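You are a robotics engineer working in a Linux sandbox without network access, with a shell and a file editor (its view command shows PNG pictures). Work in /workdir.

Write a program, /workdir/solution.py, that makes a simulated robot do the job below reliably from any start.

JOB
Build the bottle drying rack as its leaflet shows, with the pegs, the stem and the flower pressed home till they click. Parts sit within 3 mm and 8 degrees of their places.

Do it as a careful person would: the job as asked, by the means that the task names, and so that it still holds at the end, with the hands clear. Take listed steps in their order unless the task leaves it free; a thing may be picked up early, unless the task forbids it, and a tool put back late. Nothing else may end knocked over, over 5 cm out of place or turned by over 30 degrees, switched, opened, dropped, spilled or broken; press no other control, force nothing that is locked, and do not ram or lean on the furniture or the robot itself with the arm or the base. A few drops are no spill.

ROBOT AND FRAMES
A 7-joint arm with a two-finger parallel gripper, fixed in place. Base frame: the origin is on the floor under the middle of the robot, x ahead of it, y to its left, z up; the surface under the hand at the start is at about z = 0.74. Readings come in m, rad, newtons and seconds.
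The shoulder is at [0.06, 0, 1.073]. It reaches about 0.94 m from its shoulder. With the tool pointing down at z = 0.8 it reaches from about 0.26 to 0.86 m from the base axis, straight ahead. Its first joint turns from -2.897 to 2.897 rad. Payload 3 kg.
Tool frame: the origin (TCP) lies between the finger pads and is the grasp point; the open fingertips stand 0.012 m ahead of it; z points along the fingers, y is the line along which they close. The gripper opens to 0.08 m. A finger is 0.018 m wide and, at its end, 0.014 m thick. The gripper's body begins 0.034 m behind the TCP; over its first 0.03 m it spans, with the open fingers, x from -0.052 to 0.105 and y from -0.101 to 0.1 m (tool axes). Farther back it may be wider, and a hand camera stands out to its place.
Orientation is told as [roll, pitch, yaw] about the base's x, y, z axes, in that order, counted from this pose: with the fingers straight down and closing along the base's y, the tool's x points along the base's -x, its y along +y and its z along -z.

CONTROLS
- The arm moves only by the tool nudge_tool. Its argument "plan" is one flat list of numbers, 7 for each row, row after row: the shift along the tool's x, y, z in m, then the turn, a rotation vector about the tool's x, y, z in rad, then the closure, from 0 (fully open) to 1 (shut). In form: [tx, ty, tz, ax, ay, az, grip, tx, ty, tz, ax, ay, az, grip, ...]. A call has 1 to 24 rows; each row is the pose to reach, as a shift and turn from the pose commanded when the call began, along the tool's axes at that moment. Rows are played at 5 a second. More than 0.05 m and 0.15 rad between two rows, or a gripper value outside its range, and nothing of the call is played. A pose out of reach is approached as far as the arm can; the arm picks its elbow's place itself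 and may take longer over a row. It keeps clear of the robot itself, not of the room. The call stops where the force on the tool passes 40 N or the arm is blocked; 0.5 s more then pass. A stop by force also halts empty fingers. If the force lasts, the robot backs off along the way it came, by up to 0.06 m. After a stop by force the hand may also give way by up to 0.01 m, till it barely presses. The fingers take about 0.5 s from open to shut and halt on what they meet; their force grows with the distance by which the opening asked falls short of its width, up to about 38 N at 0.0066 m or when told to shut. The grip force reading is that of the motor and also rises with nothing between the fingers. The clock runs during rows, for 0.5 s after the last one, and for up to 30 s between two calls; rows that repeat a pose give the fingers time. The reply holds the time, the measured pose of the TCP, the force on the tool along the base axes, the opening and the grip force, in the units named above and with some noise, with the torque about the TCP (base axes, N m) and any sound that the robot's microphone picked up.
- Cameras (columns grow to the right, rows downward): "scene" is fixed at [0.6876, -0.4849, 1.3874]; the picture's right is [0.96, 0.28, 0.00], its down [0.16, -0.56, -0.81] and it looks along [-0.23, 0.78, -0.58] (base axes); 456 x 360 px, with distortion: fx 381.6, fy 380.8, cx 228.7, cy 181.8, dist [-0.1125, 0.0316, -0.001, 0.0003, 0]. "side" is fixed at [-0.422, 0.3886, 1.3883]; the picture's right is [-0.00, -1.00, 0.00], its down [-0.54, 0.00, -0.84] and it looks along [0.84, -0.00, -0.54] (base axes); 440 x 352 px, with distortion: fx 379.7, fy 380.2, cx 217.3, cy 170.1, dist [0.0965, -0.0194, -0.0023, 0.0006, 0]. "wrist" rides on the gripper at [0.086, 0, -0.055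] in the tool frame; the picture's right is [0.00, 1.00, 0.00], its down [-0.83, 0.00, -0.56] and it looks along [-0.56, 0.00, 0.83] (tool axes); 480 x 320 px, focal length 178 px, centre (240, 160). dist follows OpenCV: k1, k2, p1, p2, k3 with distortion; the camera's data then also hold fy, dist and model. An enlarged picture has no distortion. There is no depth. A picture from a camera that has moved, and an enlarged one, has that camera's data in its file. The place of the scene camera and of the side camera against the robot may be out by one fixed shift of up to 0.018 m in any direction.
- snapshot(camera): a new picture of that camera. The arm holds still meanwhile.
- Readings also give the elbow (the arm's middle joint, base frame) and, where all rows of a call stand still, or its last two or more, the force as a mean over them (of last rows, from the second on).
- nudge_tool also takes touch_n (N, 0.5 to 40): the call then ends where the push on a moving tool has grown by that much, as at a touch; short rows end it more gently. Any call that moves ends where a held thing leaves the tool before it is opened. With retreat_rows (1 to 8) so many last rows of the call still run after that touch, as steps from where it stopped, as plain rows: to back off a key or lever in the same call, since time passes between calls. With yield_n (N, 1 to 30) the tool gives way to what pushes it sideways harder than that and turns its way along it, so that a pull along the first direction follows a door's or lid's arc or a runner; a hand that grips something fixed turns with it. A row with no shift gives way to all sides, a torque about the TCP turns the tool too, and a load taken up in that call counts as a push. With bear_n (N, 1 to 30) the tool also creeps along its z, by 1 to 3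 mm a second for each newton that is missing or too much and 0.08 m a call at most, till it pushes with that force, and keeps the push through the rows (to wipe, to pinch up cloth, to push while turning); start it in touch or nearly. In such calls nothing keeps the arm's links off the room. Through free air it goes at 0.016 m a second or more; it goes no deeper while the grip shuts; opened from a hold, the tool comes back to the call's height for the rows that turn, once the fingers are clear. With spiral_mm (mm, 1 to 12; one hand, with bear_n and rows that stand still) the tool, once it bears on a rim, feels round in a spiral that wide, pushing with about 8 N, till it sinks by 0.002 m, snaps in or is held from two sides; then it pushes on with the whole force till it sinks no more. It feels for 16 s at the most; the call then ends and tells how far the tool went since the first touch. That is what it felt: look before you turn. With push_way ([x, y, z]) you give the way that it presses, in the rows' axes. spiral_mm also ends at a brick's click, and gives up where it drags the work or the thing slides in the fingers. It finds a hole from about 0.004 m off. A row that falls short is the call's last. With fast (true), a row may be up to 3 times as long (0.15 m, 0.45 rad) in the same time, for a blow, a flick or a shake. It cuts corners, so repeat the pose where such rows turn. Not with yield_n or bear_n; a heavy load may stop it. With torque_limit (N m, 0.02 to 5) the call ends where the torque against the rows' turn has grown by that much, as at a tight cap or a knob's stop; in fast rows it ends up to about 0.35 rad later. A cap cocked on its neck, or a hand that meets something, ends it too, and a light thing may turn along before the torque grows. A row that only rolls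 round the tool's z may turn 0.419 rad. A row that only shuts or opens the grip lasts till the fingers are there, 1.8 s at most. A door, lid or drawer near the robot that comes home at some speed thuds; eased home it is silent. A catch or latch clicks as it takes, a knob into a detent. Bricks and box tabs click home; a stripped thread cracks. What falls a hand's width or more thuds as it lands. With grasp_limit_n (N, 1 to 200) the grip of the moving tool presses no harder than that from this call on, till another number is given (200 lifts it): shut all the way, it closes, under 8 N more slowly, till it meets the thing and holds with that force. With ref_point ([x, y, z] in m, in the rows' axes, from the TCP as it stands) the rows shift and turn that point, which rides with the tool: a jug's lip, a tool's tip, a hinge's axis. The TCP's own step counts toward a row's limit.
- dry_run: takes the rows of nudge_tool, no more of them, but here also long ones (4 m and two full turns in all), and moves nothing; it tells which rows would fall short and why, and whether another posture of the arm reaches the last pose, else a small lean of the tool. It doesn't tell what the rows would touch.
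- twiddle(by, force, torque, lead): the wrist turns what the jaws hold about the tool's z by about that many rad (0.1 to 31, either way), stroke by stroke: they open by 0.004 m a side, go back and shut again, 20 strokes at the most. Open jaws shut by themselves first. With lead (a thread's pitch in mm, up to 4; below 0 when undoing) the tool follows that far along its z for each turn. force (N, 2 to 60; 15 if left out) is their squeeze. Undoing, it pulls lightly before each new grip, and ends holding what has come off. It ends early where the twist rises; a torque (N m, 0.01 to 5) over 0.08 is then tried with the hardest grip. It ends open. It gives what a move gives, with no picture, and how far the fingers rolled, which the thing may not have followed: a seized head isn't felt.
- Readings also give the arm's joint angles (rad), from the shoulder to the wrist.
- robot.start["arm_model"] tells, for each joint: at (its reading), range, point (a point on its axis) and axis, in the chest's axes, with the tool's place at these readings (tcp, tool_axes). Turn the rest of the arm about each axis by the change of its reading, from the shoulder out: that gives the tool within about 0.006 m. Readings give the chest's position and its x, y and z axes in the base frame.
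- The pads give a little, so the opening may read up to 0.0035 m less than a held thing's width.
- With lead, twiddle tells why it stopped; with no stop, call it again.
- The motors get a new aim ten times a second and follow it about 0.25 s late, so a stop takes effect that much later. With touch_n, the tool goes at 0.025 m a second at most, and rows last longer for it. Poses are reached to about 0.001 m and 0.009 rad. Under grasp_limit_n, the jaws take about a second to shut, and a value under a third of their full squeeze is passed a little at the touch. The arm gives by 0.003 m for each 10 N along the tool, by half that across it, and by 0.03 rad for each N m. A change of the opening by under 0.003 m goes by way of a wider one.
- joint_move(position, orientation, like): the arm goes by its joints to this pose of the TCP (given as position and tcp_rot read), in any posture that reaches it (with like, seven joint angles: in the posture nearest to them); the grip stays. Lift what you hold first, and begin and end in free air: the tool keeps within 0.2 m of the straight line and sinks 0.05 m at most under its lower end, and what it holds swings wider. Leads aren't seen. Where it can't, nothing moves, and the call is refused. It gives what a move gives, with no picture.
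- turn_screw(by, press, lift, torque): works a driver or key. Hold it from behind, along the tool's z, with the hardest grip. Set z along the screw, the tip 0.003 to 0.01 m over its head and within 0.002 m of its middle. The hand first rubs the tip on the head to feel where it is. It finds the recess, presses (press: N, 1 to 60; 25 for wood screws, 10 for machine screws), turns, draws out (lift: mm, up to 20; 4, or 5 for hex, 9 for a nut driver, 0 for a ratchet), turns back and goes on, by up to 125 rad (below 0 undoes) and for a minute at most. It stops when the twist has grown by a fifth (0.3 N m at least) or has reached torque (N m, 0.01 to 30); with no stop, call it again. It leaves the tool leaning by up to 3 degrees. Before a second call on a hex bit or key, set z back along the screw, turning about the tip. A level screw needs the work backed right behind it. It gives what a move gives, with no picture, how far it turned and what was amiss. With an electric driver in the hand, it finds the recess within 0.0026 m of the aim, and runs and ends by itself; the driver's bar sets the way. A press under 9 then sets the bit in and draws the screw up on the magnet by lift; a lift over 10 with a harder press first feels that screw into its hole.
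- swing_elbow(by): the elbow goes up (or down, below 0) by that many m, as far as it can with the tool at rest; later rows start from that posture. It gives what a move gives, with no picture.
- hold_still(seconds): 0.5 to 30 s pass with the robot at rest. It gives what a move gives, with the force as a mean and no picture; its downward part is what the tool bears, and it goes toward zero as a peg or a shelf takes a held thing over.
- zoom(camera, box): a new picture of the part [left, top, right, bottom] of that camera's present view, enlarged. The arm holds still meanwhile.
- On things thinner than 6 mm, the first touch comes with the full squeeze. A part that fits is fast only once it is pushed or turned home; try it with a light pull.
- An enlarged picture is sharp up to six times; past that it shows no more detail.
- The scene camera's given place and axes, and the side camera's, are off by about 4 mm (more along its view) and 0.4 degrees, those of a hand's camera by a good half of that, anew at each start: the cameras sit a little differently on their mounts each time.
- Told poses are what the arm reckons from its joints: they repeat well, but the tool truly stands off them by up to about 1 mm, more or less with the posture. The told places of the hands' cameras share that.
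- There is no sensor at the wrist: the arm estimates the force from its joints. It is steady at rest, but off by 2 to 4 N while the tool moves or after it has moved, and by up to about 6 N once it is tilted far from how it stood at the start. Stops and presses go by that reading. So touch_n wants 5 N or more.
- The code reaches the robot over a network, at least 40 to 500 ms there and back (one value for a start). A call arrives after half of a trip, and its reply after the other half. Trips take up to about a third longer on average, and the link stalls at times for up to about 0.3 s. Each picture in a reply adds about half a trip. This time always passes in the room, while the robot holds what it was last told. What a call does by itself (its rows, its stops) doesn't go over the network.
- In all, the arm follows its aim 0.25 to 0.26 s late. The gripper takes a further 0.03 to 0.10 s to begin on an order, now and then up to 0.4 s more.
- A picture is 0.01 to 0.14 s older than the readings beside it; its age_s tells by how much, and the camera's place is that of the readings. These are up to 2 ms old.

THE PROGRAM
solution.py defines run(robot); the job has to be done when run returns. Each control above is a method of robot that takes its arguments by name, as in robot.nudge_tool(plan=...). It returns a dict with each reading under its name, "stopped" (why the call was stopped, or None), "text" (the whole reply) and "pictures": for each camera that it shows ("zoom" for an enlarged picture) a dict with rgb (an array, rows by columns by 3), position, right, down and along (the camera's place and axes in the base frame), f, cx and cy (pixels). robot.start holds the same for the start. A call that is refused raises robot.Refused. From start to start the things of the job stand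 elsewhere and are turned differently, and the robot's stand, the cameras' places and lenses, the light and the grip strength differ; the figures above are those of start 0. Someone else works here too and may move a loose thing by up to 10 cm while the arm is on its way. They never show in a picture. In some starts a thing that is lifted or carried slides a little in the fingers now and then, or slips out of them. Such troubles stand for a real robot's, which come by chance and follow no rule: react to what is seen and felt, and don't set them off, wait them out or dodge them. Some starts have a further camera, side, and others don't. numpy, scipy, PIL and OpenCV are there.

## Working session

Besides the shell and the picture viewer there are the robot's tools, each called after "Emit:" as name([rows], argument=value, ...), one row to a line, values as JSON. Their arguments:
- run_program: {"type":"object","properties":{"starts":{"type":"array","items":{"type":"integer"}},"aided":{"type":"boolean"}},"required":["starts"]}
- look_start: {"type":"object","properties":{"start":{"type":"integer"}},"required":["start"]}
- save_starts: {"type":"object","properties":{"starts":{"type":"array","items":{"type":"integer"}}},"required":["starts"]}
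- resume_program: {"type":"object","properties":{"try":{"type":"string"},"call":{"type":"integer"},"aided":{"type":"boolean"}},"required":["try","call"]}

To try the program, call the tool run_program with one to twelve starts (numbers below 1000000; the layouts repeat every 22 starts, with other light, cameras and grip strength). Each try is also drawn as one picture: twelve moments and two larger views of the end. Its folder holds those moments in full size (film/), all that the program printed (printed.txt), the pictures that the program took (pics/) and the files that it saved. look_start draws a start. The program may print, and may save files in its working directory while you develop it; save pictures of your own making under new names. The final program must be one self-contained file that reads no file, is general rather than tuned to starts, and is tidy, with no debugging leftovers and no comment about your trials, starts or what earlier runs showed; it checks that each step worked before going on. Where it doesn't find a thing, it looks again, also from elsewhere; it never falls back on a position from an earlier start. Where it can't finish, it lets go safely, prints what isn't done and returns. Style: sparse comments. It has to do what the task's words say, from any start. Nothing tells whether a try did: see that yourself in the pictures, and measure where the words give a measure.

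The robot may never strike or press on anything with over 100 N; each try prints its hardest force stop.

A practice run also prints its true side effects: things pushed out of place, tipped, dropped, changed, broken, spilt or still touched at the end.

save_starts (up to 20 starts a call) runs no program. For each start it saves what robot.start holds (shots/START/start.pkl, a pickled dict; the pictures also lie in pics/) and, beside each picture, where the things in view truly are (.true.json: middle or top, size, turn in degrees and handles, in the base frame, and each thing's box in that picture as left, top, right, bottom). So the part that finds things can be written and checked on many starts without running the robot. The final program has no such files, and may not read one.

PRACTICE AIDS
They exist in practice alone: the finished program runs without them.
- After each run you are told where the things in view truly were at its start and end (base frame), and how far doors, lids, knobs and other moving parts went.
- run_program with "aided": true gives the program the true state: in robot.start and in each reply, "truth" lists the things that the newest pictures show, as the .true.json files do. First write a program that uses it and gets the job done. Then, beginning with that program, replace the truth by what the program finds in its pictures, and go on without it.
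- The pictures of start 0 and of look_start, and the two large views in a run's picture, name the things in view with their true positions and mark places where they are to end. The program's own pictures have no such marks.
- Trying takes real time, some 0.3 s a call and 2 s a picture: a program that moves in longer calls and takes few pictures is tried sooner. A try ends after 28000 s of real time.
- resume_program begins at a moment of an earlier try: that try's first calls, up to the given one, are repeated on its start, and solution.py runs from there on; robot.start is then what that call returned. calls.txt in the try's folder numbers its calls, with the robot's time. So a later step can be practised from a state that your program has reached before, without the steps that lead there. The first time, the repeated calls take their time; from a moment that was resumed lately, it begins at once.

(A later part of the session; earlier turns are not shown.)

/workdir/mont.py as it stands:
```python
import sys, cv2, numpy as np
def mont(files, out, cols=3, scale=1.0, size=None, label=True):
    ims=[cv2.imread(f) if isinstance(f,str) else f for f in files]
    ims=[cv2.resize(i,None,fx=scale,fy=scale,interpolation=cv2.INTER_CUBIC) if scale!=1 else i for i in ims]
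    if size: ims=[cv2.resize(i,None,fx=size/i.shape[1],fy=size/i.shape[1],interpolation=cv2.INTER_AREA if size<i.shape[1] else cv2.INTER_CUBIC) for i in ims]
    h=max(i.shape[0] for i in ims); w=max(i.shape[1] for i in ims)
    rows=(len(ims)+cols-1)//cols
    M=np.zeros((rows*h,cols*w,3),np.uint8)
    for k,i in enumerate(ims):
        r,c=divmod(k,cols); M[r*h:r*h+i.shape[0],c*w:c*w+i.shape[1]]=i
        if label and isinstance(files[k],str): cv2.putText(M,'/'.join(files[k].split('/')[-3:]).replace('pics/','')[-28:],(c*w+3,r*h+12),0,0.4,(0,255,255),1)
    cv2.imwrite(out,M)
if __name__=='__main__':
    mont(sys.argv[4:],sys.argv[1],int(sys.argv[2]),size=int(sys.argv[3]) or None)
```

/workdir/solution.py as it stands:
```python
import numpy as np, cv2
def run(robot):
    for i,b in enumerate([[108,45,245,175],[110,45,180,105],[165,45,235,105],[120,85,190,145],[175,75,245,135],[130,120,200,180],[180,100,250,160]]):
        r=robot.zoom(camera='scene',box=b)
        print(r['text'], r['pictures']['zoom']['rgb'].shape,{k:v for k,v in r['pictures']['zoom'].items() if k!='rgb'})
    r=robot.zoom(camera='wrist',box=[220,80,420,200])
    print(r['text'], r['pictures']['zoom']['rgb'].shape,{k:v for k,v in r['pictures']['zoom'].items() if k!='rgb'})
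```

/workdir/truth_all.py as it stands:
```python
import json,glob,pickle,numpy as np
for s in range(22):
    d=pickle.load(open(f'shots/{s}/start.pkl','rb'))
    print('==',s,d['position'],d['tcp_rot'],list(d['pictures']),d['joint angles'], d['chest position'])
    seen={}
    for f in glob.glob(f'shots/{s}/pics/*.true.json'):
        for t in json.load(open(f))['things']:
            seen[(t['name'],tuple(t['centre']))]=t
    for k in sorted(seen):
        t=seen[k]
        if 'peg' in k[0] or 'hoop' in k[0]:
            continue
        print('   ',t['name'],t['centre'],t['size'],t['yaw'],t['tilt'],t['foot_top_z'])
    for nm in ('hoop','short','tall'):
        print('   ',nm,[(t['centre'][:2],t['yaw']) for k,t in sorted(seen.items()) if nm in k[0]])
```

View /workdir/v/a.png

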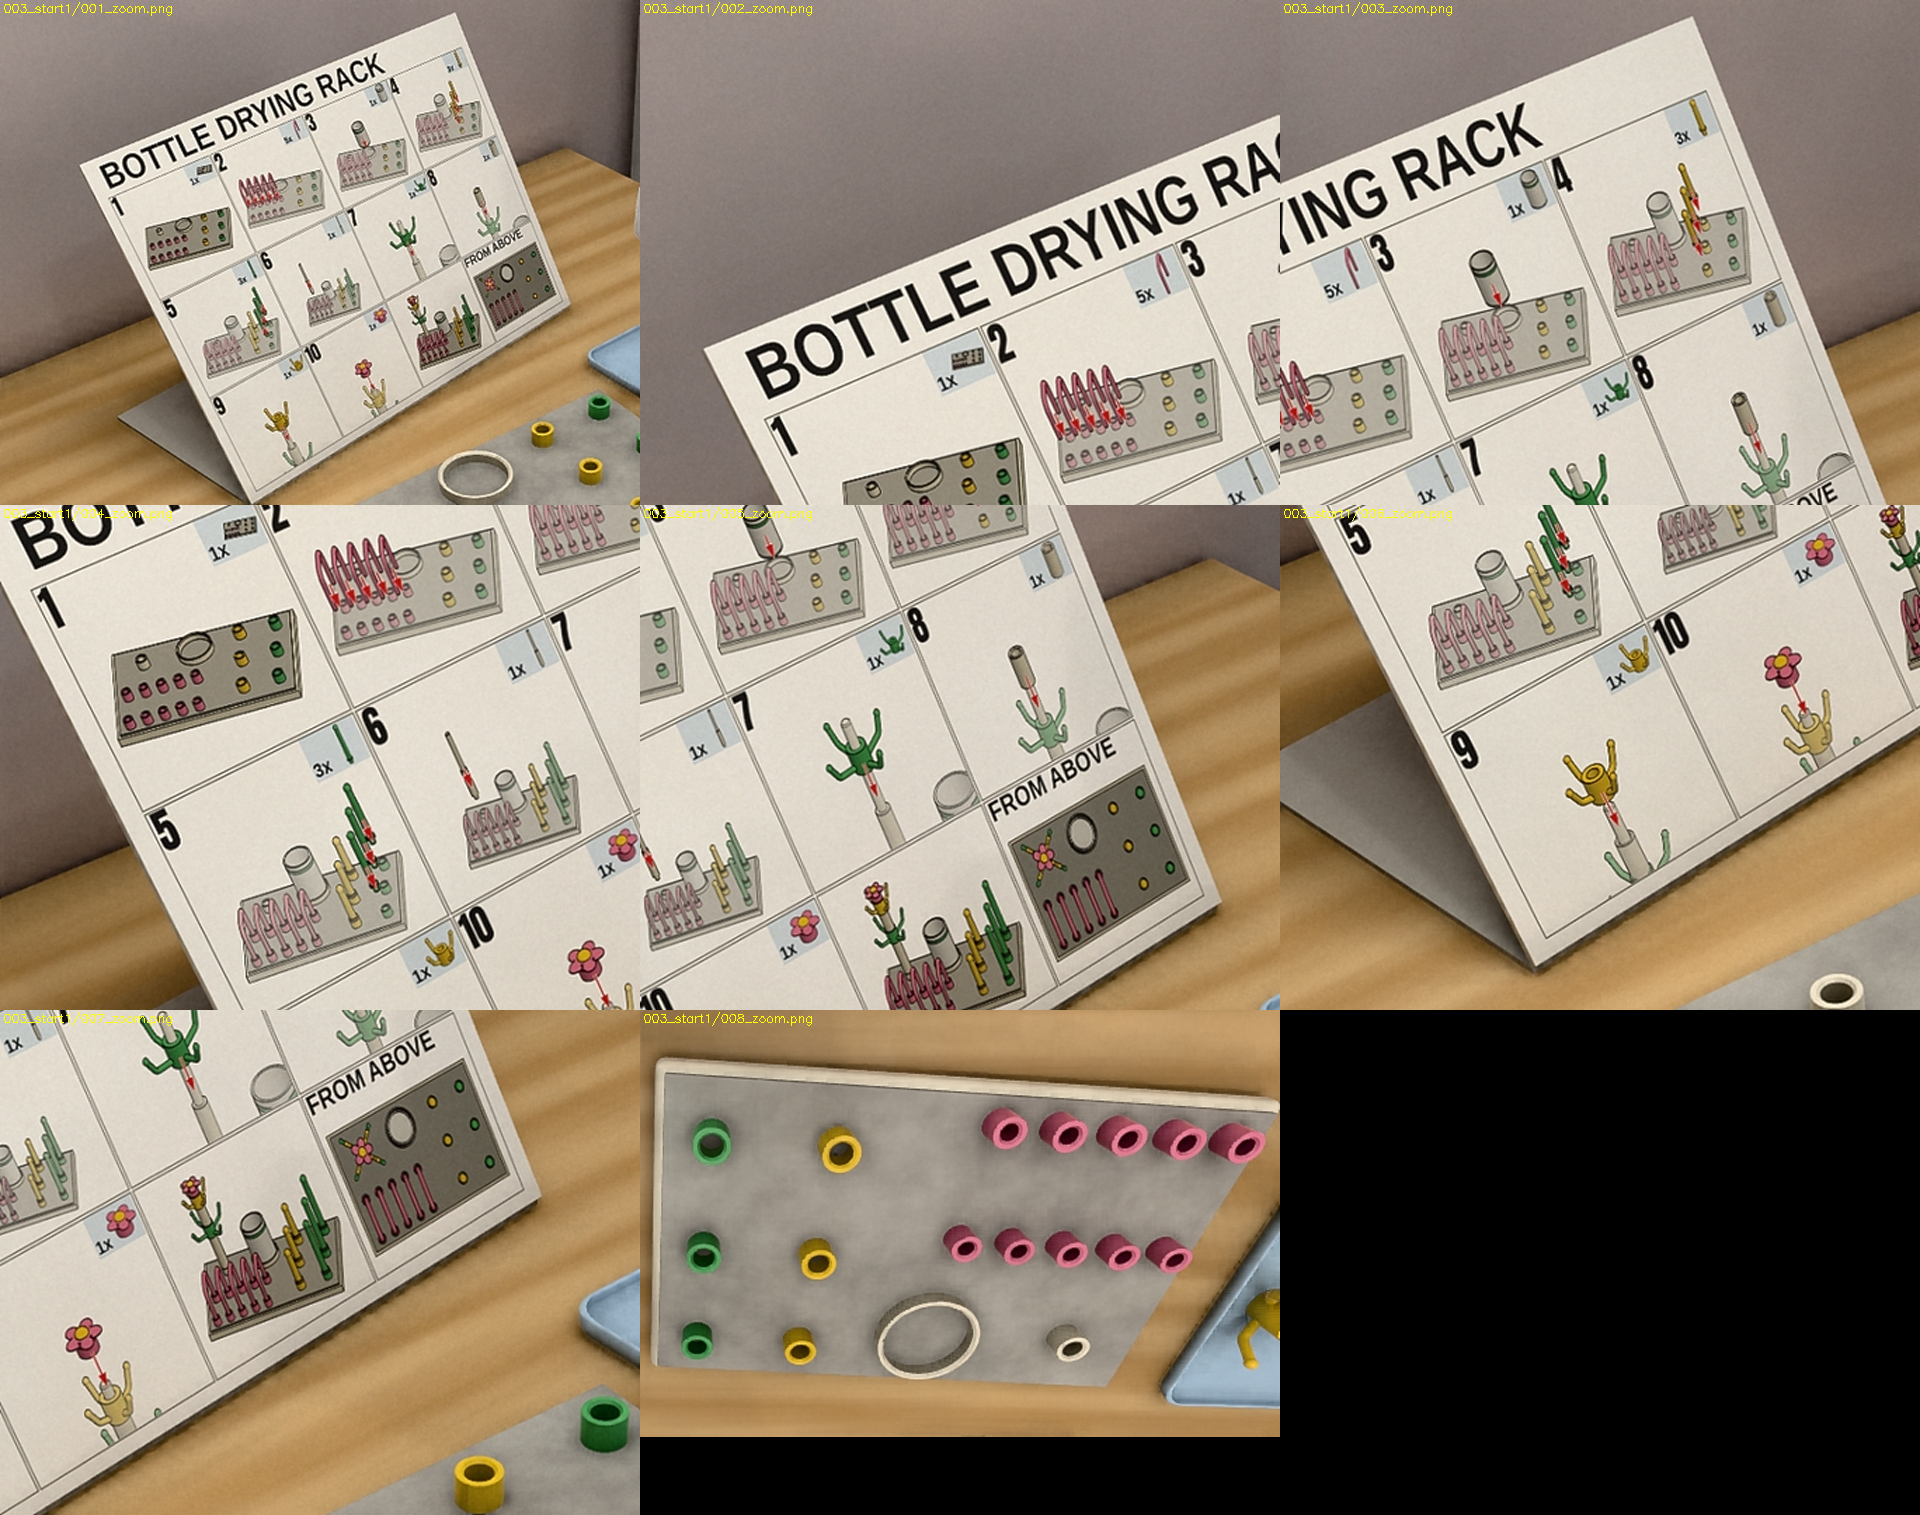

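View /workdir/v/b.png

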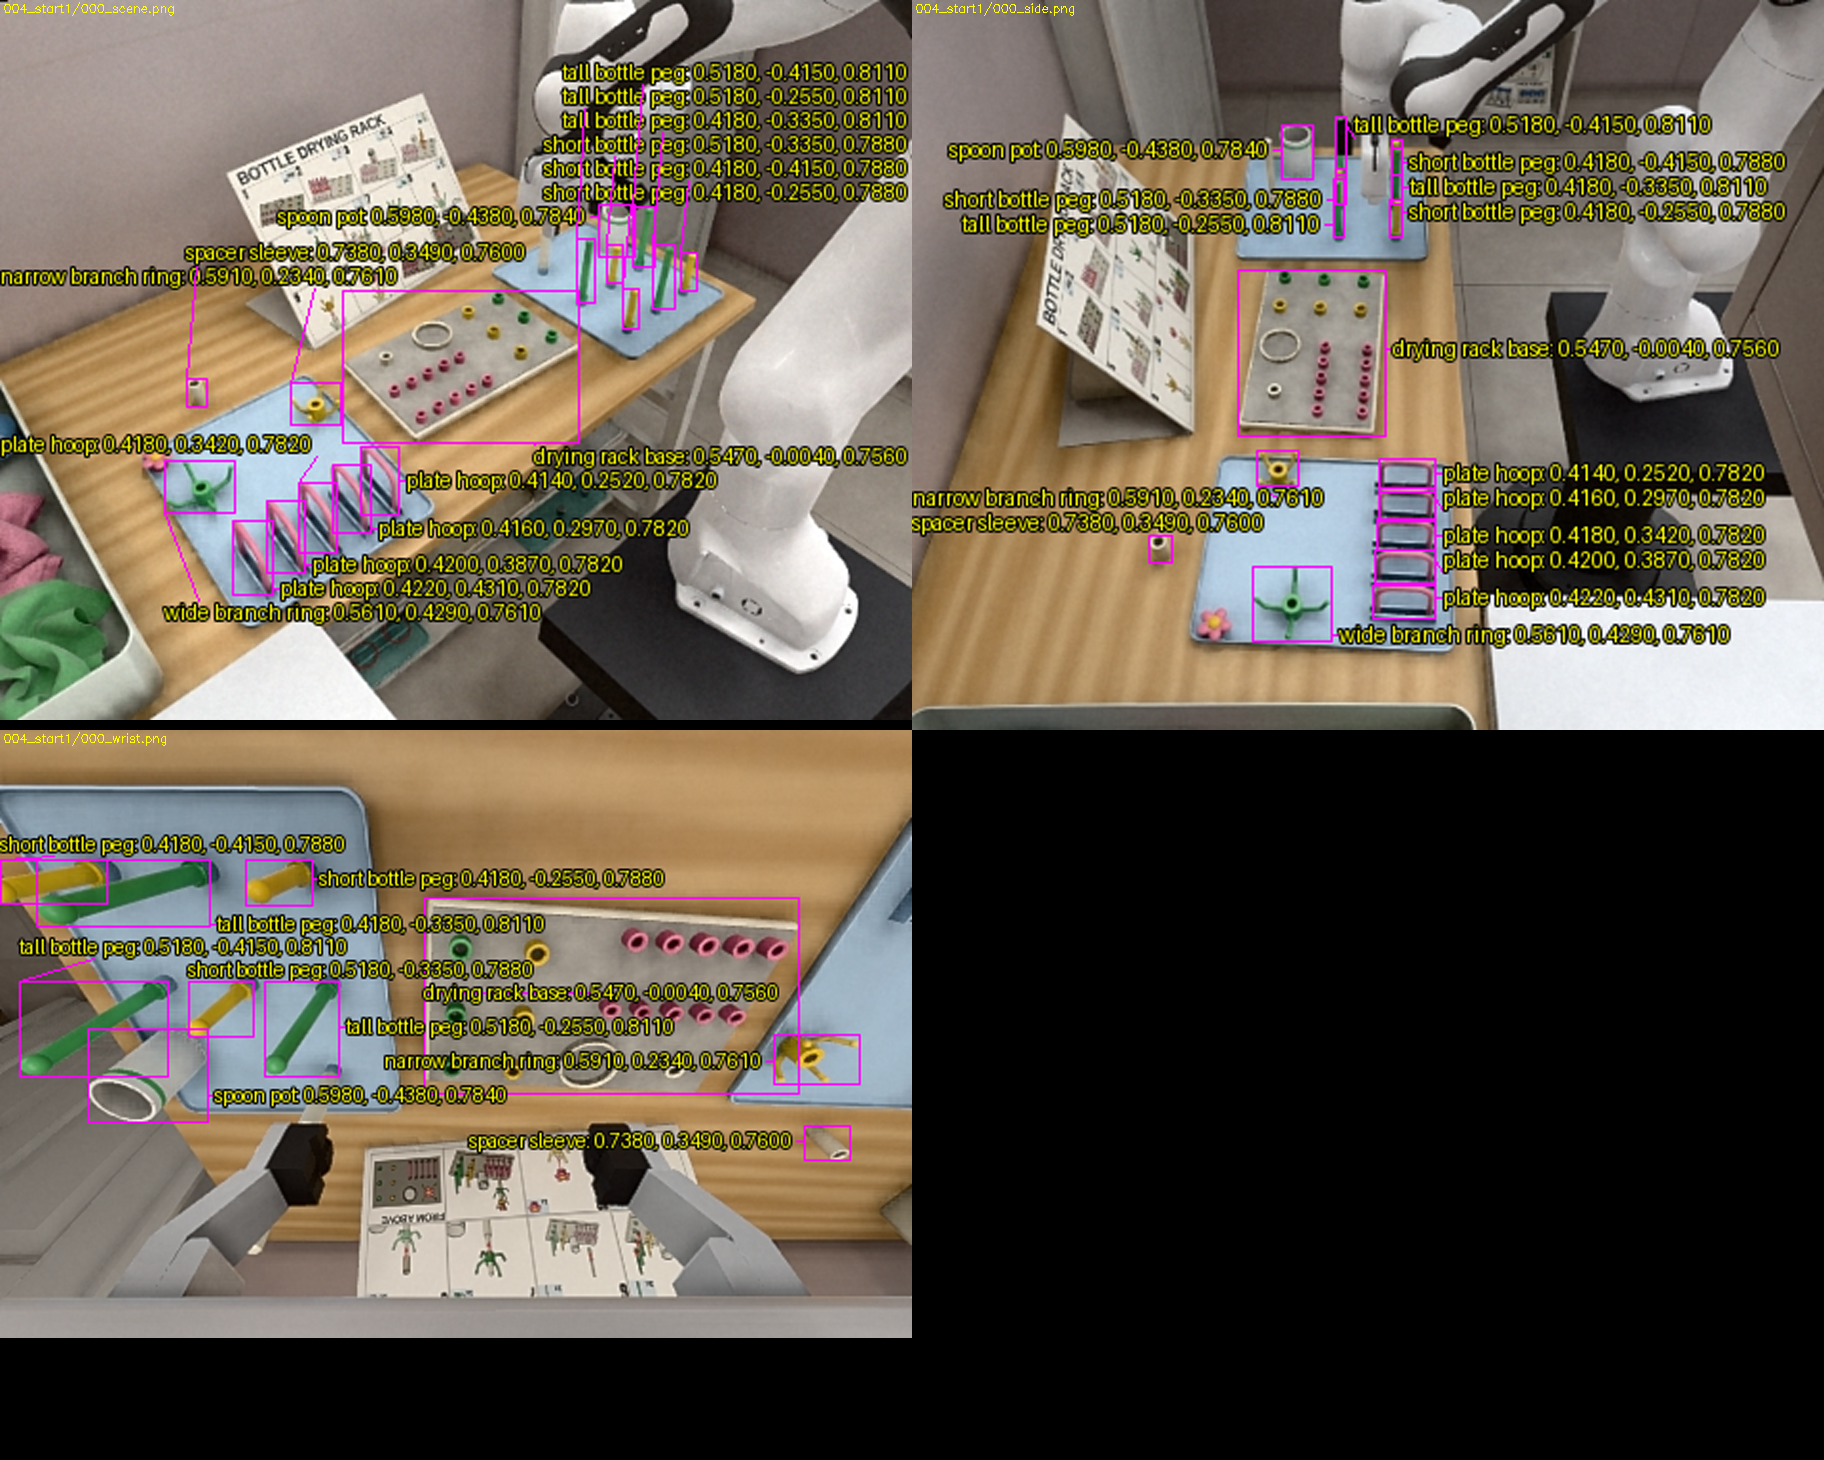

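```bash
cd /workdir; python3 truth_all.py | tail -52; cat shots/*/pics/*.true.json | grep -o '"name": "[^"]*"' | sort | uniq -c
```

```text
    narrow branch ring [0.016, 0.714, 0.757] [0.055, 0.055, 0.033] -166.0 0 [0.74, 0.773]
    spacer sleeve [0.194, 0.681, 0.764] [0.021, 0.02, 0.04] 23.0 0 [0.744, 0.784]
    spoon pot [0.722, 0.222, 0.784] [0.054, 0.054, 0.08] -148.0 0 [0.744, 0.824]
    wide branch ring [0.091, 0.798, 0.757] [0.07, 0.07, 0.033] -157.0 0 [0.74, 0.773]
    hoop [([0.053, 0.631], -46.0), ([0.084, 0.599], -46.0), ([0.115, 0.566], -46.0), ([0.146, 0.533], -46.0), ([0.177, 0.501], -46.0)]
    short [([0.524, 0.163], -45.0), ([0.636, 0.049], -45.0), ([0.651, 0.177], -45.0)]
    tall [([0.58, 0.106], -45.0), ([0.594, 0.233], -45.0), ([0.707, 0.12], -45.0)]
== 17 [0.3885, 0.4029, 1.0076] [0.0, 0.0, 0.0] ['scene', 'wrist', 'side'] [0.88, -0.007, 0.007, 2.251, 0.0, 0.899, 0.887] [0.0001, -0.0, 1.0731]
    drying rack base [0.494, 0.354, 0.756] [0.32, 0.2, 0.033] -45.0 0 [0.74, 0.773]
    narrow branch ring [0.338, 0.277, 0.757] [0.055, 0.055, 0.033] -113.0 0 [0.74, 0.773]
    spacer sleeve [0.301, 0.671, 0.764] [0.021, 0.02, 0.04] 23.0 0 [0.744, 0.784]
    spoon pot [0.881, 0.111, 0.784] [0.054, 0.054, 0.08] -68.0 0 [0.744, 0.824]
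    wide branch ring [0.192, 0.67, 0.761] [0.07, 0.07, 0.033] 85.0 0 [0.744, 0.777]
    hoop [([0.116, 0.564], -44.0), ([0.149, 0.533], -44.0), ([0.181, 0.502], -44.0), ([0.214, 0.471], -44.0), ([0.246, 0.44], -44.0)]
    short [([0.598, 0.078], -45.0), ([0.712, -0.035], -45.0), ([0.726, 0.092], -45.0)]
    tall [([0.655, 0.021], -45.0), ([0.669, 0.148], -45.0), ([0.782, 0.035], -45.0)]
== 18 [0.339, -0.3469, 1.0796] [0.0, 0.0, 0.0] ['scene', 'wrist', 'side'] [0.028, -0.482, -0.84, 2.37, -0.389, 1.138, -0.581] [-0.0001, 0.0, 1.0731]
    drying rack base [0.58, -0.149, 0.756] [0.32, 0.2, 0.033] -88.0 0 [0.74, 0.773]
    narrow branch ring [0.802, 0.103, 0.757] [0.055, 0.055, 0.033] 117.0 0 [0.74, 0.773]
    spacer sleeve [0.554, 0.086, 0.764] [0.021, 0.02, 0.04] -133.0 0 [0.744, 0.784]
    spoon pot [0.768, -0.5, 0.78] [0.054, 0.054, 0.08] -103.0 0 [0.74, 0.82]
    wide branch ring [0.803, 0.222, 0.757] [0.07, 0.07, 0.033] -153.0 0 [0.74, 0.773]
    hoop [([0.478, 0.073], -90.0), ([0.478, 0.118], -90.0), ([0.478, 0.163], -90.0), ([0.478, 0.208], -90.0), ([0.478, 0.253], -90.0)]
    short [([0.465, -0.419], -89.0), ([0.467, -0.579], -89.0), ([0.566, -0.498], -89.0)]
    tall [([0.466, -0.499], -89.0), ([0.565, -0.418], -89.0), ([0.567, -0.578], -89.0)]
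== 19 [0.4962, 0.0274, 1.0081] [0.002, -0.002, 0.0] ['scene', 'wrist', 'side'] [0.038, -0.25, 0.024, 2.522, 0.009, 0.867, 0.056] [-0.0, 0.0001, 1.0731]
    drying rack base [0.422, -0.09, 0.756] [0.32, 0.2, 0.033] 165.0 0 [0.74, 0.773]
    narrow branch ring [0.549, 0.113, 0.758] [0.055, 0.055, 0.033] 152.0 9 [0.736, 0.78]
    spacer sleeve [0.447, 0.147, 0.764] [0.021, 0.02, 0.04] -20.0 0 [0.744, 0.784]
    spoon pot [0.699, -0.335, 0.78] [0.054, 0.054, 0.08] 82.0 0 [0.74, 0.82]
    wide branch ring [0.517, 0.28, 0.761] [0.07, 0.07, 0.033] 106.0 0 [0.744, 0.777]
    hoop [([0.328, 0.173], -90.0), ([0.328, 0.218], -90.0), ([0.328, 0.263], -90.0), ([0.328, 0.308], -90.0), ([0.328, 0.353], -90.0)]
    short [([0.318, -0.465], -90.0), ([0.318, -0.305], -90.0), ([0.418, -0.385], -90.0)]
    tall [([0.318, -0.385], -90.0), ([0.418, -0.465], -90.0), ([0.418, -0.305], -90.0)]
== 20 [0.4976, -0.1743, 1.0082] [0.0, 0.001, 0.0] ['scene', 'wrist', 'side'] [0.55, -0.239, -0.913, 2.405, -0.241, 0.899, -0.199] [0.0002, -0.0002, 1.0731]
    drying rack base [0.508, -0.168, 0.756] [0.32, 0.2, 0.033] -91.0 0 [0.74, 0.773]
    narrow branch ring [0.506, 0.363, 0.757] [0.055, 0.055, 0.033] 42.0 0 [0.74, 0.773]
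    spacer sleeve [0.742, 0.189, 0.76] [0.021, 0.02, 0.04] -48.0 0 [0.74, 0.78]
    spoon pot [0.598, -0.518, 0.784] [0.054, 0.054, 0.08] -80.0 0 [0.744, 0.824]
    wide branch ring [0.486, 0.151, 0.761] [0.07, 0.07, 0.033] 28.0 0 [0.744, 0.777]
    hoop [([0.378, 0.073], -90.0), ([0.378, 0.118], -90.0), ([0.378, 0.163], -90.0), ([0.378, 0.208], -90.0), ([0.378, 0.253], -90.0)]
    short [([0.368, -0.572], -90.0), ([0.368, -0.412], -90.0), ([0.468, -0.492], -90.0)]
    tall [([0.368, -0.492], -90.0), ([0.468, -0.572], -90.0), ([0.468, -0.412], -90.0)]
== 21 [0.098, 0.5508, 1.0444] [0.0, 0.0, 0.0] ['scene', 'wrist', 'side'] [1.482, 0.04, 0.021, 2.091, -0.002, 1.012, 1.503] [0.0001, 0.0001, 1.0731]
    drying rack base [0.354, 0.353, 0.756] [0.32, 0.2, 0.033] -43.0 0 [0.74, 0.773]
    narrow branch ring [0.162, 0.318, 0.757] [0.055, 0.055, 0.033] 42.0 0 [0.74, 0.773]
    spacer sleeve [0.011, 0.686, 0.76] [0.021, 0.02, 0.04] 3.0 0 [0.74, 0.78]
    spoon pot [0.701, 0.09, 0.784] [0.054, 0.054, 0.08] 51.0 0 [0.744, 0.824]
    wide branch ring [0.279, 0.69, 0.757] [0.07, 0.07, 0.033] 113.0 0 [0.74, 0.773]
    hoop [([-0.018, 0.552], -45.0), ([0.014, 0.52], -45.0), ([0.046, 0.489], -45.0), ([0.078, 0.457], -45.0), ([0.11, 0.425], -45.0)]
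    short [([0.447, 0.075], -45.0), ([0.559, -0.039], -45.0), ([0.574, 0.088], -45.0)]
    tall [([0.503, 0.018], -45.0), ([0.518, 0.146], -45.0), ([0.63, 0.031], -45.0)]
     66 "name": "drying rack base"
     66 "name": "narrow branch ring"
    330 "name": "plate hoop"
    198 "name": "short bottle peg"
     66 "name": "spacer sleeve"
     66 "name": "spoon pot"
    198 "name": "tall bottle peg"
     66 "name": "wide branch ring"
```

```bash
cd /workdir; cat > explib.py <<'E'
import numpy as np, cv2, pickle, time
from scipy.spatial.transform import Rotation as Rot
R0=np.diag([-1.,1,-1])
def Rz(a): return Rot.from_euler('z',a).as_matrix()
def down(yaw,tilt=0.):
    return Rz(yaw)@R0@Rot.from_euler('y',tilt).as_matrix()
class Arm:
    def __init__(s,robot):
        s.r=robot; s.last=robot.start; s.grip=1-robot.start['grip_width']/0.08 if robot.start['grip_force']<3 else 1.0; s.grip=float(np.clip(s.grip,0,1)); s.log=[]
    @property
    def p(s): return np.array(s.last['position'])
    @property
    def R(s): return Rot.from_euler('xyz',s.last['tcp_rot']).as_matrix()@R0
    def call(s,name,**k):
        t=time.time()
        r=getattr(s.r,name)(**k)
        if 'position' in r: s.last=r
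        s.log.append((name,k,r))
        return r
    def go(s,p,R=None,step=0.045,grip=None,hold=0,**k):
        if grip is not None: s.grip=grip
        p=np.array(p,float); R=s.R if R is None else R
        while True:
            d=s.R.T@(p-s.p); w=Rot.from_matrix(s.R.T@R).as_rotvec()
            n=int(max(1,np.ceil(np.linalg.norm(d)/step),np.ceil(np.linalg.norm(w)/0.14)))
            m=min(n,24-hold)
            rows=[[*(d*i/n),*(w*i/n),s.grip] for i in range(1,m+1)]
            rows+=[rows[-1]]*hold
            r=s.call('nudge_tool',plan=[float(x) for q in rows for x in q],**k)
            if m==n or r['stopped']: return r
    def zoom(s,cam,P,half,ref=None):
        c=ref
        q=np.array(P)-c['position']; z=q@c['along']
        x,y=q@c['right']/z,q@c['down']/z
        if 'dist' in c:
            k1,k2=c['dist'][:2]; r2=x*x+y*y; g=1+k1*r2+k2*r2*r2; x*=g;y*=g
        u,v=c['cx']+c['f']*x,c['cy']+c['f']*y
        h,w=c['rgb'].shape[:2]; hv=half*h/w
        u=np.clip(u,half,w-half); v=np.clip(v,hv,h-hv)
        return s.call('zoom',camera=cam,box=[float(u-half),float(v-hv),float(u+half),float(v+hv)])['pictures']['zoom']
    def wcam(s):
        c=dict(s.r.start['pictures']['wrist'])
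        R=s.R
        c.update(position=s.p+R@[0.086,0,-0.055],right=R@[0,1,0],down=R@[-.827,0,-.562],along=R@[-.562,0,.827])
        return c
    def wz(s,P,half): return s.zoom('wrist',P,half,s.wcam())
    def sz(s,P,half,cam='scene'): return s.zoom(cam,P,half,s.r.start['pictures'][cam])
    def save(s,f='log.pkl'): pickle.dump(s.log,open(f,'wb'))
E
cat explib.py > solution.py; cat >> solution.py <<'E'
def run(robot):
    a=Arm(robot)
    r=a.go([0.45,0.0,1.0],down(0))
    print(r['text']); print(list(r['pictures']), list(r))
    for P,h in [([0.618,-0.255,0.84],50),([0.418,-0.255,0.79],38),([0.418,0.3,0.78],38),([0.56,0.43,0.76],38),([0.547,0,0.76],60)]:
        a.sz(P,h); a.sz(P,h,'side')
    a.sz(a.p+[0,0,.05],60); a.sz(a.p+[0,0,.05],60,'side')
    r=a.go([0.45,0.0,1.0],down(np.pi/4))
    print(r['text'])
    a.sz(a.p+[0,0,.05],60); a.sz(a.p+[0,0,.05],60,'side')
    r=a.go([0.45,0.0,1.0],down(np.pi/2))
    a.sz(a.p+[0,0,.05],60); a.sz(a.p+[0,0,.05],60,'side')
    print(r['text'])
    r=a.go([0.6,0.35,0.86],down(0))
    print(r['text'])
    r=a.call('snapshot',camera='wrist'); print(r['text'],list(r))
    a.wz([0.561,0.429,0.76],50); a.wz([0.591,0.234,0.76],50); a.wz([0.738,0.349,0.76],40); a.wz([0.635,0.465,0.76],50)
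    print(robot.dry_run(plan=[0.5,0,0,0,0,0,0])['text'])
    a.save()
E
```

```text
(no output)
```

Emit:
run_program(starts=[1], aided=true)

```text
start 1: the program ran to its end; ended at 23 s after 26 calls; force stops 0; side effects: none; picture: runs/005_start1/film.png
truly, at the start (base frame, m): drying rack base middle [0.547, -0.004, 0.756], turned -94.0 degrees; plate hoop middle [0.422, 0.431, 0.782], turned -92.0 degrees; plate hoop middle [0.42, 0.387, 0.782], turned -92.0 degrees; plate hoop middle [0.418, 0.342, 0.782], turned -92.0 degrees; plate hoop middle [0.416, 0.297, 0.782], turned -92.0 degrees; plate hoop middle [0.414, 0.252, 0.782], turned -92.0 degrees; wide branch ring middle [0.561, 0.429, 0.761], turned 132.0 degrees; narrow branch ring middle [0.591, 0.234, 0.761], turned -90.0 degrees; spacer sleeve middle [0.738, 0.349, 0.76], turned 16.0 degrees; spoon pot middle [0.598, -0.438, 0.784], turned -104.0 degrees; short bottle peg middle [0.418, -0.255, 0.788], turned -90.0 degrees; short bottle peg middle [0.418, -0.415, 0.788], turned -90.0 degrees; short bottle peg middle [0.518, -0.335, 0.788], turned -90.0 degrees; tall bottle peg middle [0.418, -0.335, 0.811], turned -90.0 degrees; tall bottle peg middle [0.518, -0.255, 0.811], turned -90.0 degrees; tall bottle peg middle [0.518, -0.415, 0.811], turned -90.0 degrees
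truly, at the end (base frame, m): drying rack base middle [0.547, -0.004, 0.756], turned -94.0 degrees; plate hoop middle [0.422, 0.431, 0.782], turned -92.0 degrees; plate hoop middle [0.42, 0.387, 0.782], turned -92.0 degrees; plate hoop middle [0.418, 0.342, 0.782], turned -92.0 degrees; plate hoop middle [0.416, 0.297, 0.782], turned -92.0 degrees; plate hoop middle [0.414, 0.252, 0.782], turned -92.0 degrees; wide branch ring middle [0.561, 0.429, 0.761], turned 132.0 degrees; narrow branch ring middle [0.591, 0.234, 0.761], turned -90.0 degrees; spacer sleeve middle [0.738, 0.349, 0.76], turned 16.0 degrees; spoon pot middle [0.598, -0.438, 0.784], turned -104.0 degrees; short bottle peg middle [0.418, -0.255, 0.788], turned -90.0 degrees; short bottle peg middle [0.418, -0.415, 0.788], turned -90.0 degrees; short bottle peg middle [0.518, -0.335, 0.788], turned -90.0 degrees; tall bottle peg middle [0.418, -0.335, 0.811], turned -90.0 degrees; tall bottle peg middle [0.518, -0.255, 0.811], turned -90.0 degrees; tall bottle peg middle [0.518, -0.415, 0.811], turned -90.0 degrees
t: 1.3
position: [0.4495, 0.0002, 0.9999]
tcp_rot: [-0.003, -0.002, -0.004]
ft_force: [0.0, 0.4, 1.8]
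wrist_torque: [0.14, -0.1, 0.05]
grip_width: 0.08
grip_force: 0.0
joint angles: [0.229, -0.396, -0.232, 2.672, -0.122, 0.859, 0.098]
elbow: [0.0179, -0.029, 1.3961]
joints allow a turn about the tool's z of: [2.094, -4.363]
chest position: [0.0, -0.0001, 1.0732]
chest axes: [[1.0, 0.0, 0.0], [0.0, 1.0, 0.0], [0.0, 0.0, 1.0]]
[] ['stopped', 'text', 't', 'position', 'tcp_rot', 'ft_force', 'wrist_torque', 'grip_width', 'grip_force', 'joint angles', 'elbow', "joints allow a turn about the tool's z of", 'chest position', 'chest axes', 'truth', 'pictures']
t: 11.4
position: [0.4503, -0.0004, 0.9998]
tcp_rot: [0.0, 0.002, 0.794]
ft_force: [-1.0, 1.2, 1.5]
wrist_torque: [-0.05, -0.11, 0.1]
grip_width: 0.08
grip_force: 0.1
joint angles: [0.353, -0.405, -0.36, 2.665, -0.183, 0.867, -0.654]
elbow: [0.0198, -0.0459, 1.394]
joints allow a turn about the tool's z of: [2.967, -3.665]
chest position: [-0.0001, -0.0001, 1.0732]
chest axes: [[1.0, 0.0, 0.0001], [0.0, 1.0, 0.0], [-0.0001, 0.0, 1.0]]
t: 14.9
position: [0.4496, 0.0004, 1.0003]
tcp_rot: [-0.002, -0.002, 1.572]
ft_force: [0.0, 0.3, 1.7]
wrist_torque: [0.26, 0.07, -0.11]
grip_width: 0.08
grip_force: 0.1
joint angles: [0.501, -0.438, -0.508, 2.665, -0.269, 0.88, -1.365]
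elbow: [0.0189, -0.0681, 1.3901]
joints allow a turn about the tool's z of: [3.665, -2.793]
chest position: [-0.0001, -0.0001, 1.0732]
chest axes: [[1.0, 0.0, 0.0001], [0.0, 1.0, 0.0], [-0.0001, 0.0, 1.0]]
t: 19.5
position: [0.6028, 0.3493, 0.8599]
tcp_rot: [-0.003, 0.0, -0.01]
ft_force: [-1.5, -1.0, 1.8]
wrist_torque: [0.13, -0.12, 0.0]
grip_width: 0.08
grip_force: 0.1
joint angles: [0.824, 0.585, -0.272, 1.836, 0.215, 0.752, 0.447]
elbow: [0.2401, 0.1621, 1.293]
joints allow a turn about the tool's z of: [2.094, -4.712]
chest position: [0.0, -0.0001, 1.0732]
chest axes: [[1.0, 0.0, 0.0], [0.0, 1.0, 0.0], [0.0, 0.0, 1.0]]
taken ['stopped', 'text', 'taken', 'truth', 'pictures']
every row is in reach
```

```bash
cd /workdir; ls runs/005_start1 runs/005_start1/pics | grep -v json | tr '\n' ' '; F=($(ls runs/005_start1/pics/*zoom.png)); python3 mont.py v/a.png 4 0 ${F[@]:0:10}; python3 mont.py v/b.png 4 0 ${F[@]:10:10} runs/005_start1/pics/0[1-9]*wrist.png
```

```text
runs/005_start1: calls.txt film film.png log.pkl pics printed.txt solution.py  runs/005_start1/pics: 000_scene.png 000_side.png 000_wrist.png 002_zoom.png 003_zoom.png 004_zoom.png 005_zoom.png 006_zoom.png 007_zoom.png 009_zoom.png 010_zoom.png 011_zoom.png 012_zoom.png 013_zoom.png 014_zoom.png 017_zoom.png 018_zoom.png 020_zoom.png 021_zoom.png 024_wrist.png 025_zoom.png 026_zoom.png 027_zoom.png 028_zoom.png 
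```

View /workdir/v/a.png

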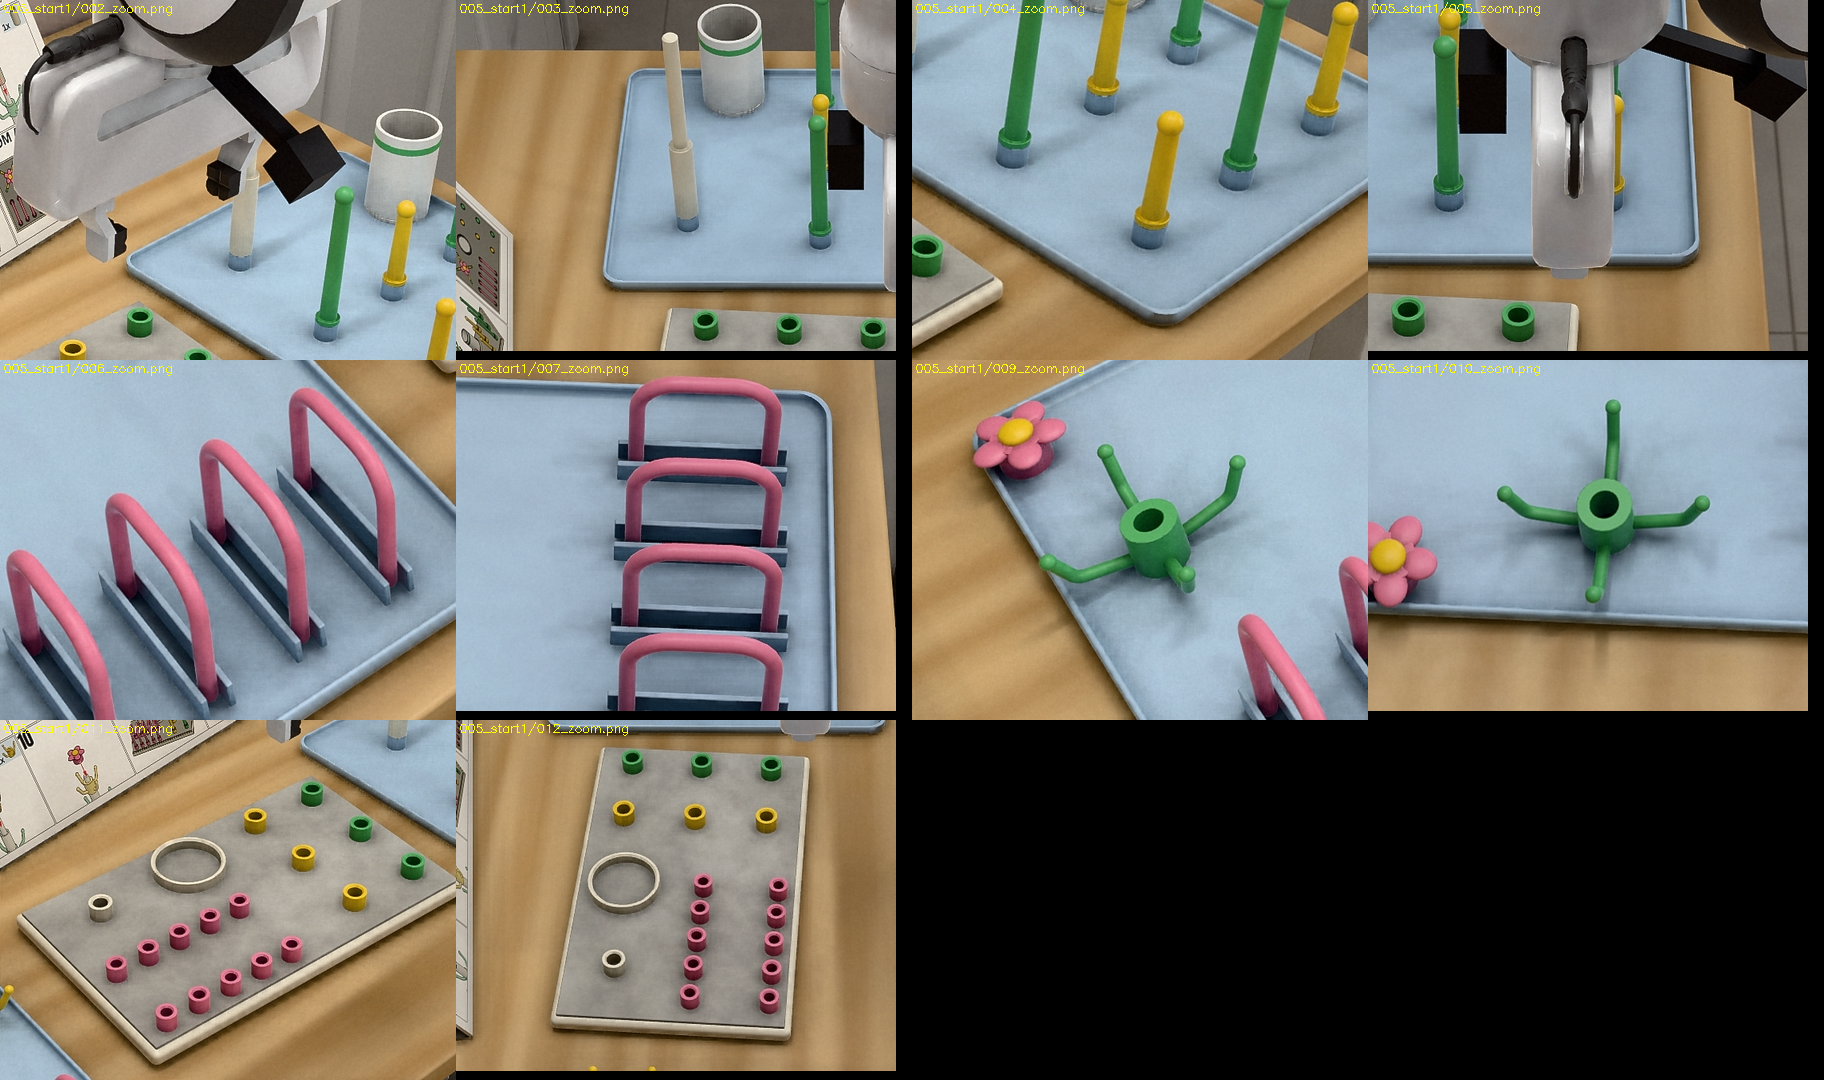

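View /workdir/v/b.png

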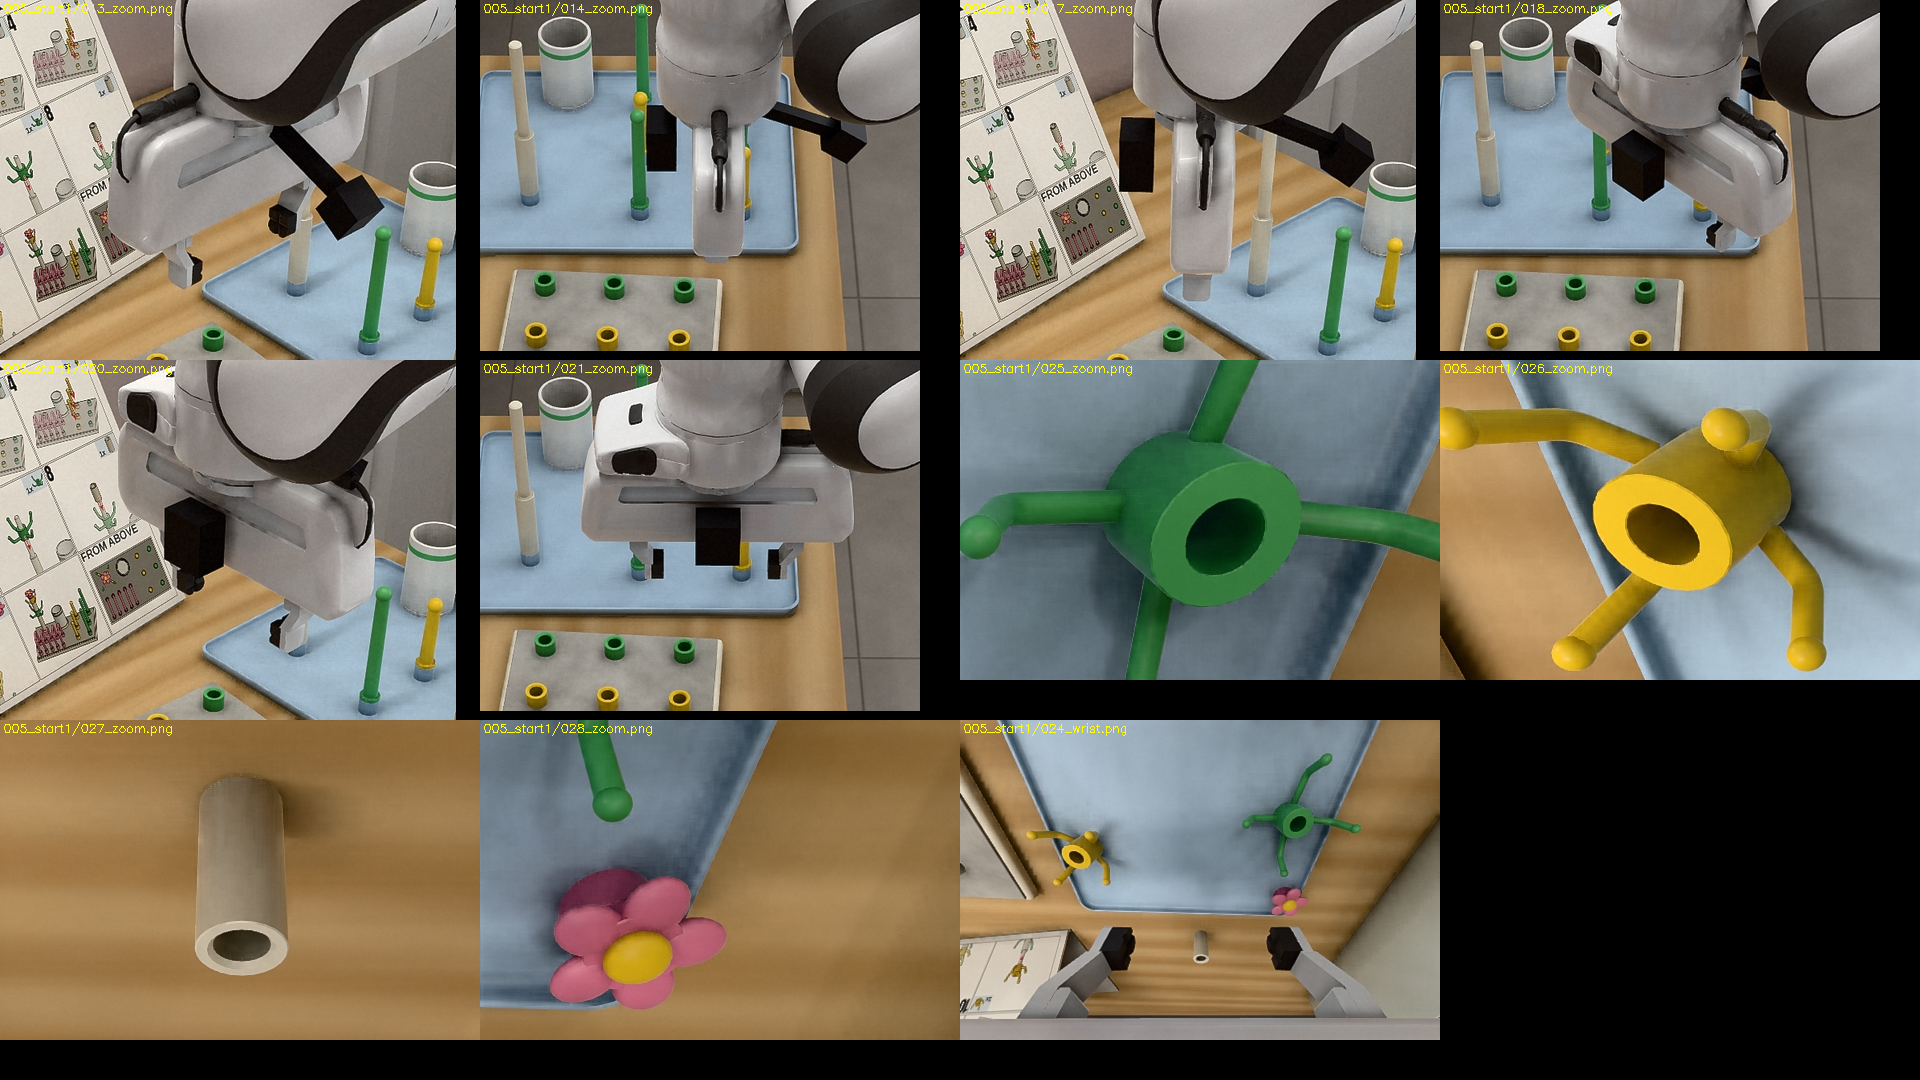

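Emit:
save_starts(starts=[22,23,45,68,91,114,137,160,183,206,229,252])

```text
shots/22: start.pkl, pics/000_scene.true.json, pics/000_wrist.true.json, pics/000_side.true.json
shots/23: start.pkl, pics/000_scene.true.json, pics/000_wrist.true.json, pics/000_side.true.json
shots/45: start.pkl, pics/000_scene.true.json, pics/000_wrist.true.json, pics/000_side.true.json
shots/68: start.pkl, pics/000_scene.true.json, pics/000_wrist.true.json, pics/000_side.true.json
shots/91: start.pkl, pics/000_scene.true.json, pics/000_wrist.true.json, pics/000_side.true.json
shots/114: start.pkl, pics/000_scene.true.json, pics/000_wrist.true.json, pics/000_side.true.json
shots/137: start.pkl, pics/000_scene.true.json, pics/000_wrist.true.json, pics/000_side.true.json
shots/160: start.pkl, pics/000_scene.true.json, pics/000_wrist.true.json, pics/000_side.true.json
shots/183: start.pkl, pics/000_scene.true.json, pics/000_wrist.true.json, pics/000_side.true.json
shots/206: start.pkl, pics/000_scene.true.json, pics/000_wrist.true.json, pics/000_side.true.json
shots/229: start.pkl, pics/000_scene.true.json, pics/000_wrist.true.json, pics/000_side.true.json
shots/252: start.pkl, pics/000_scene.true.json, pics/000_wrist.true.json, pics/000_side.true.json
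```

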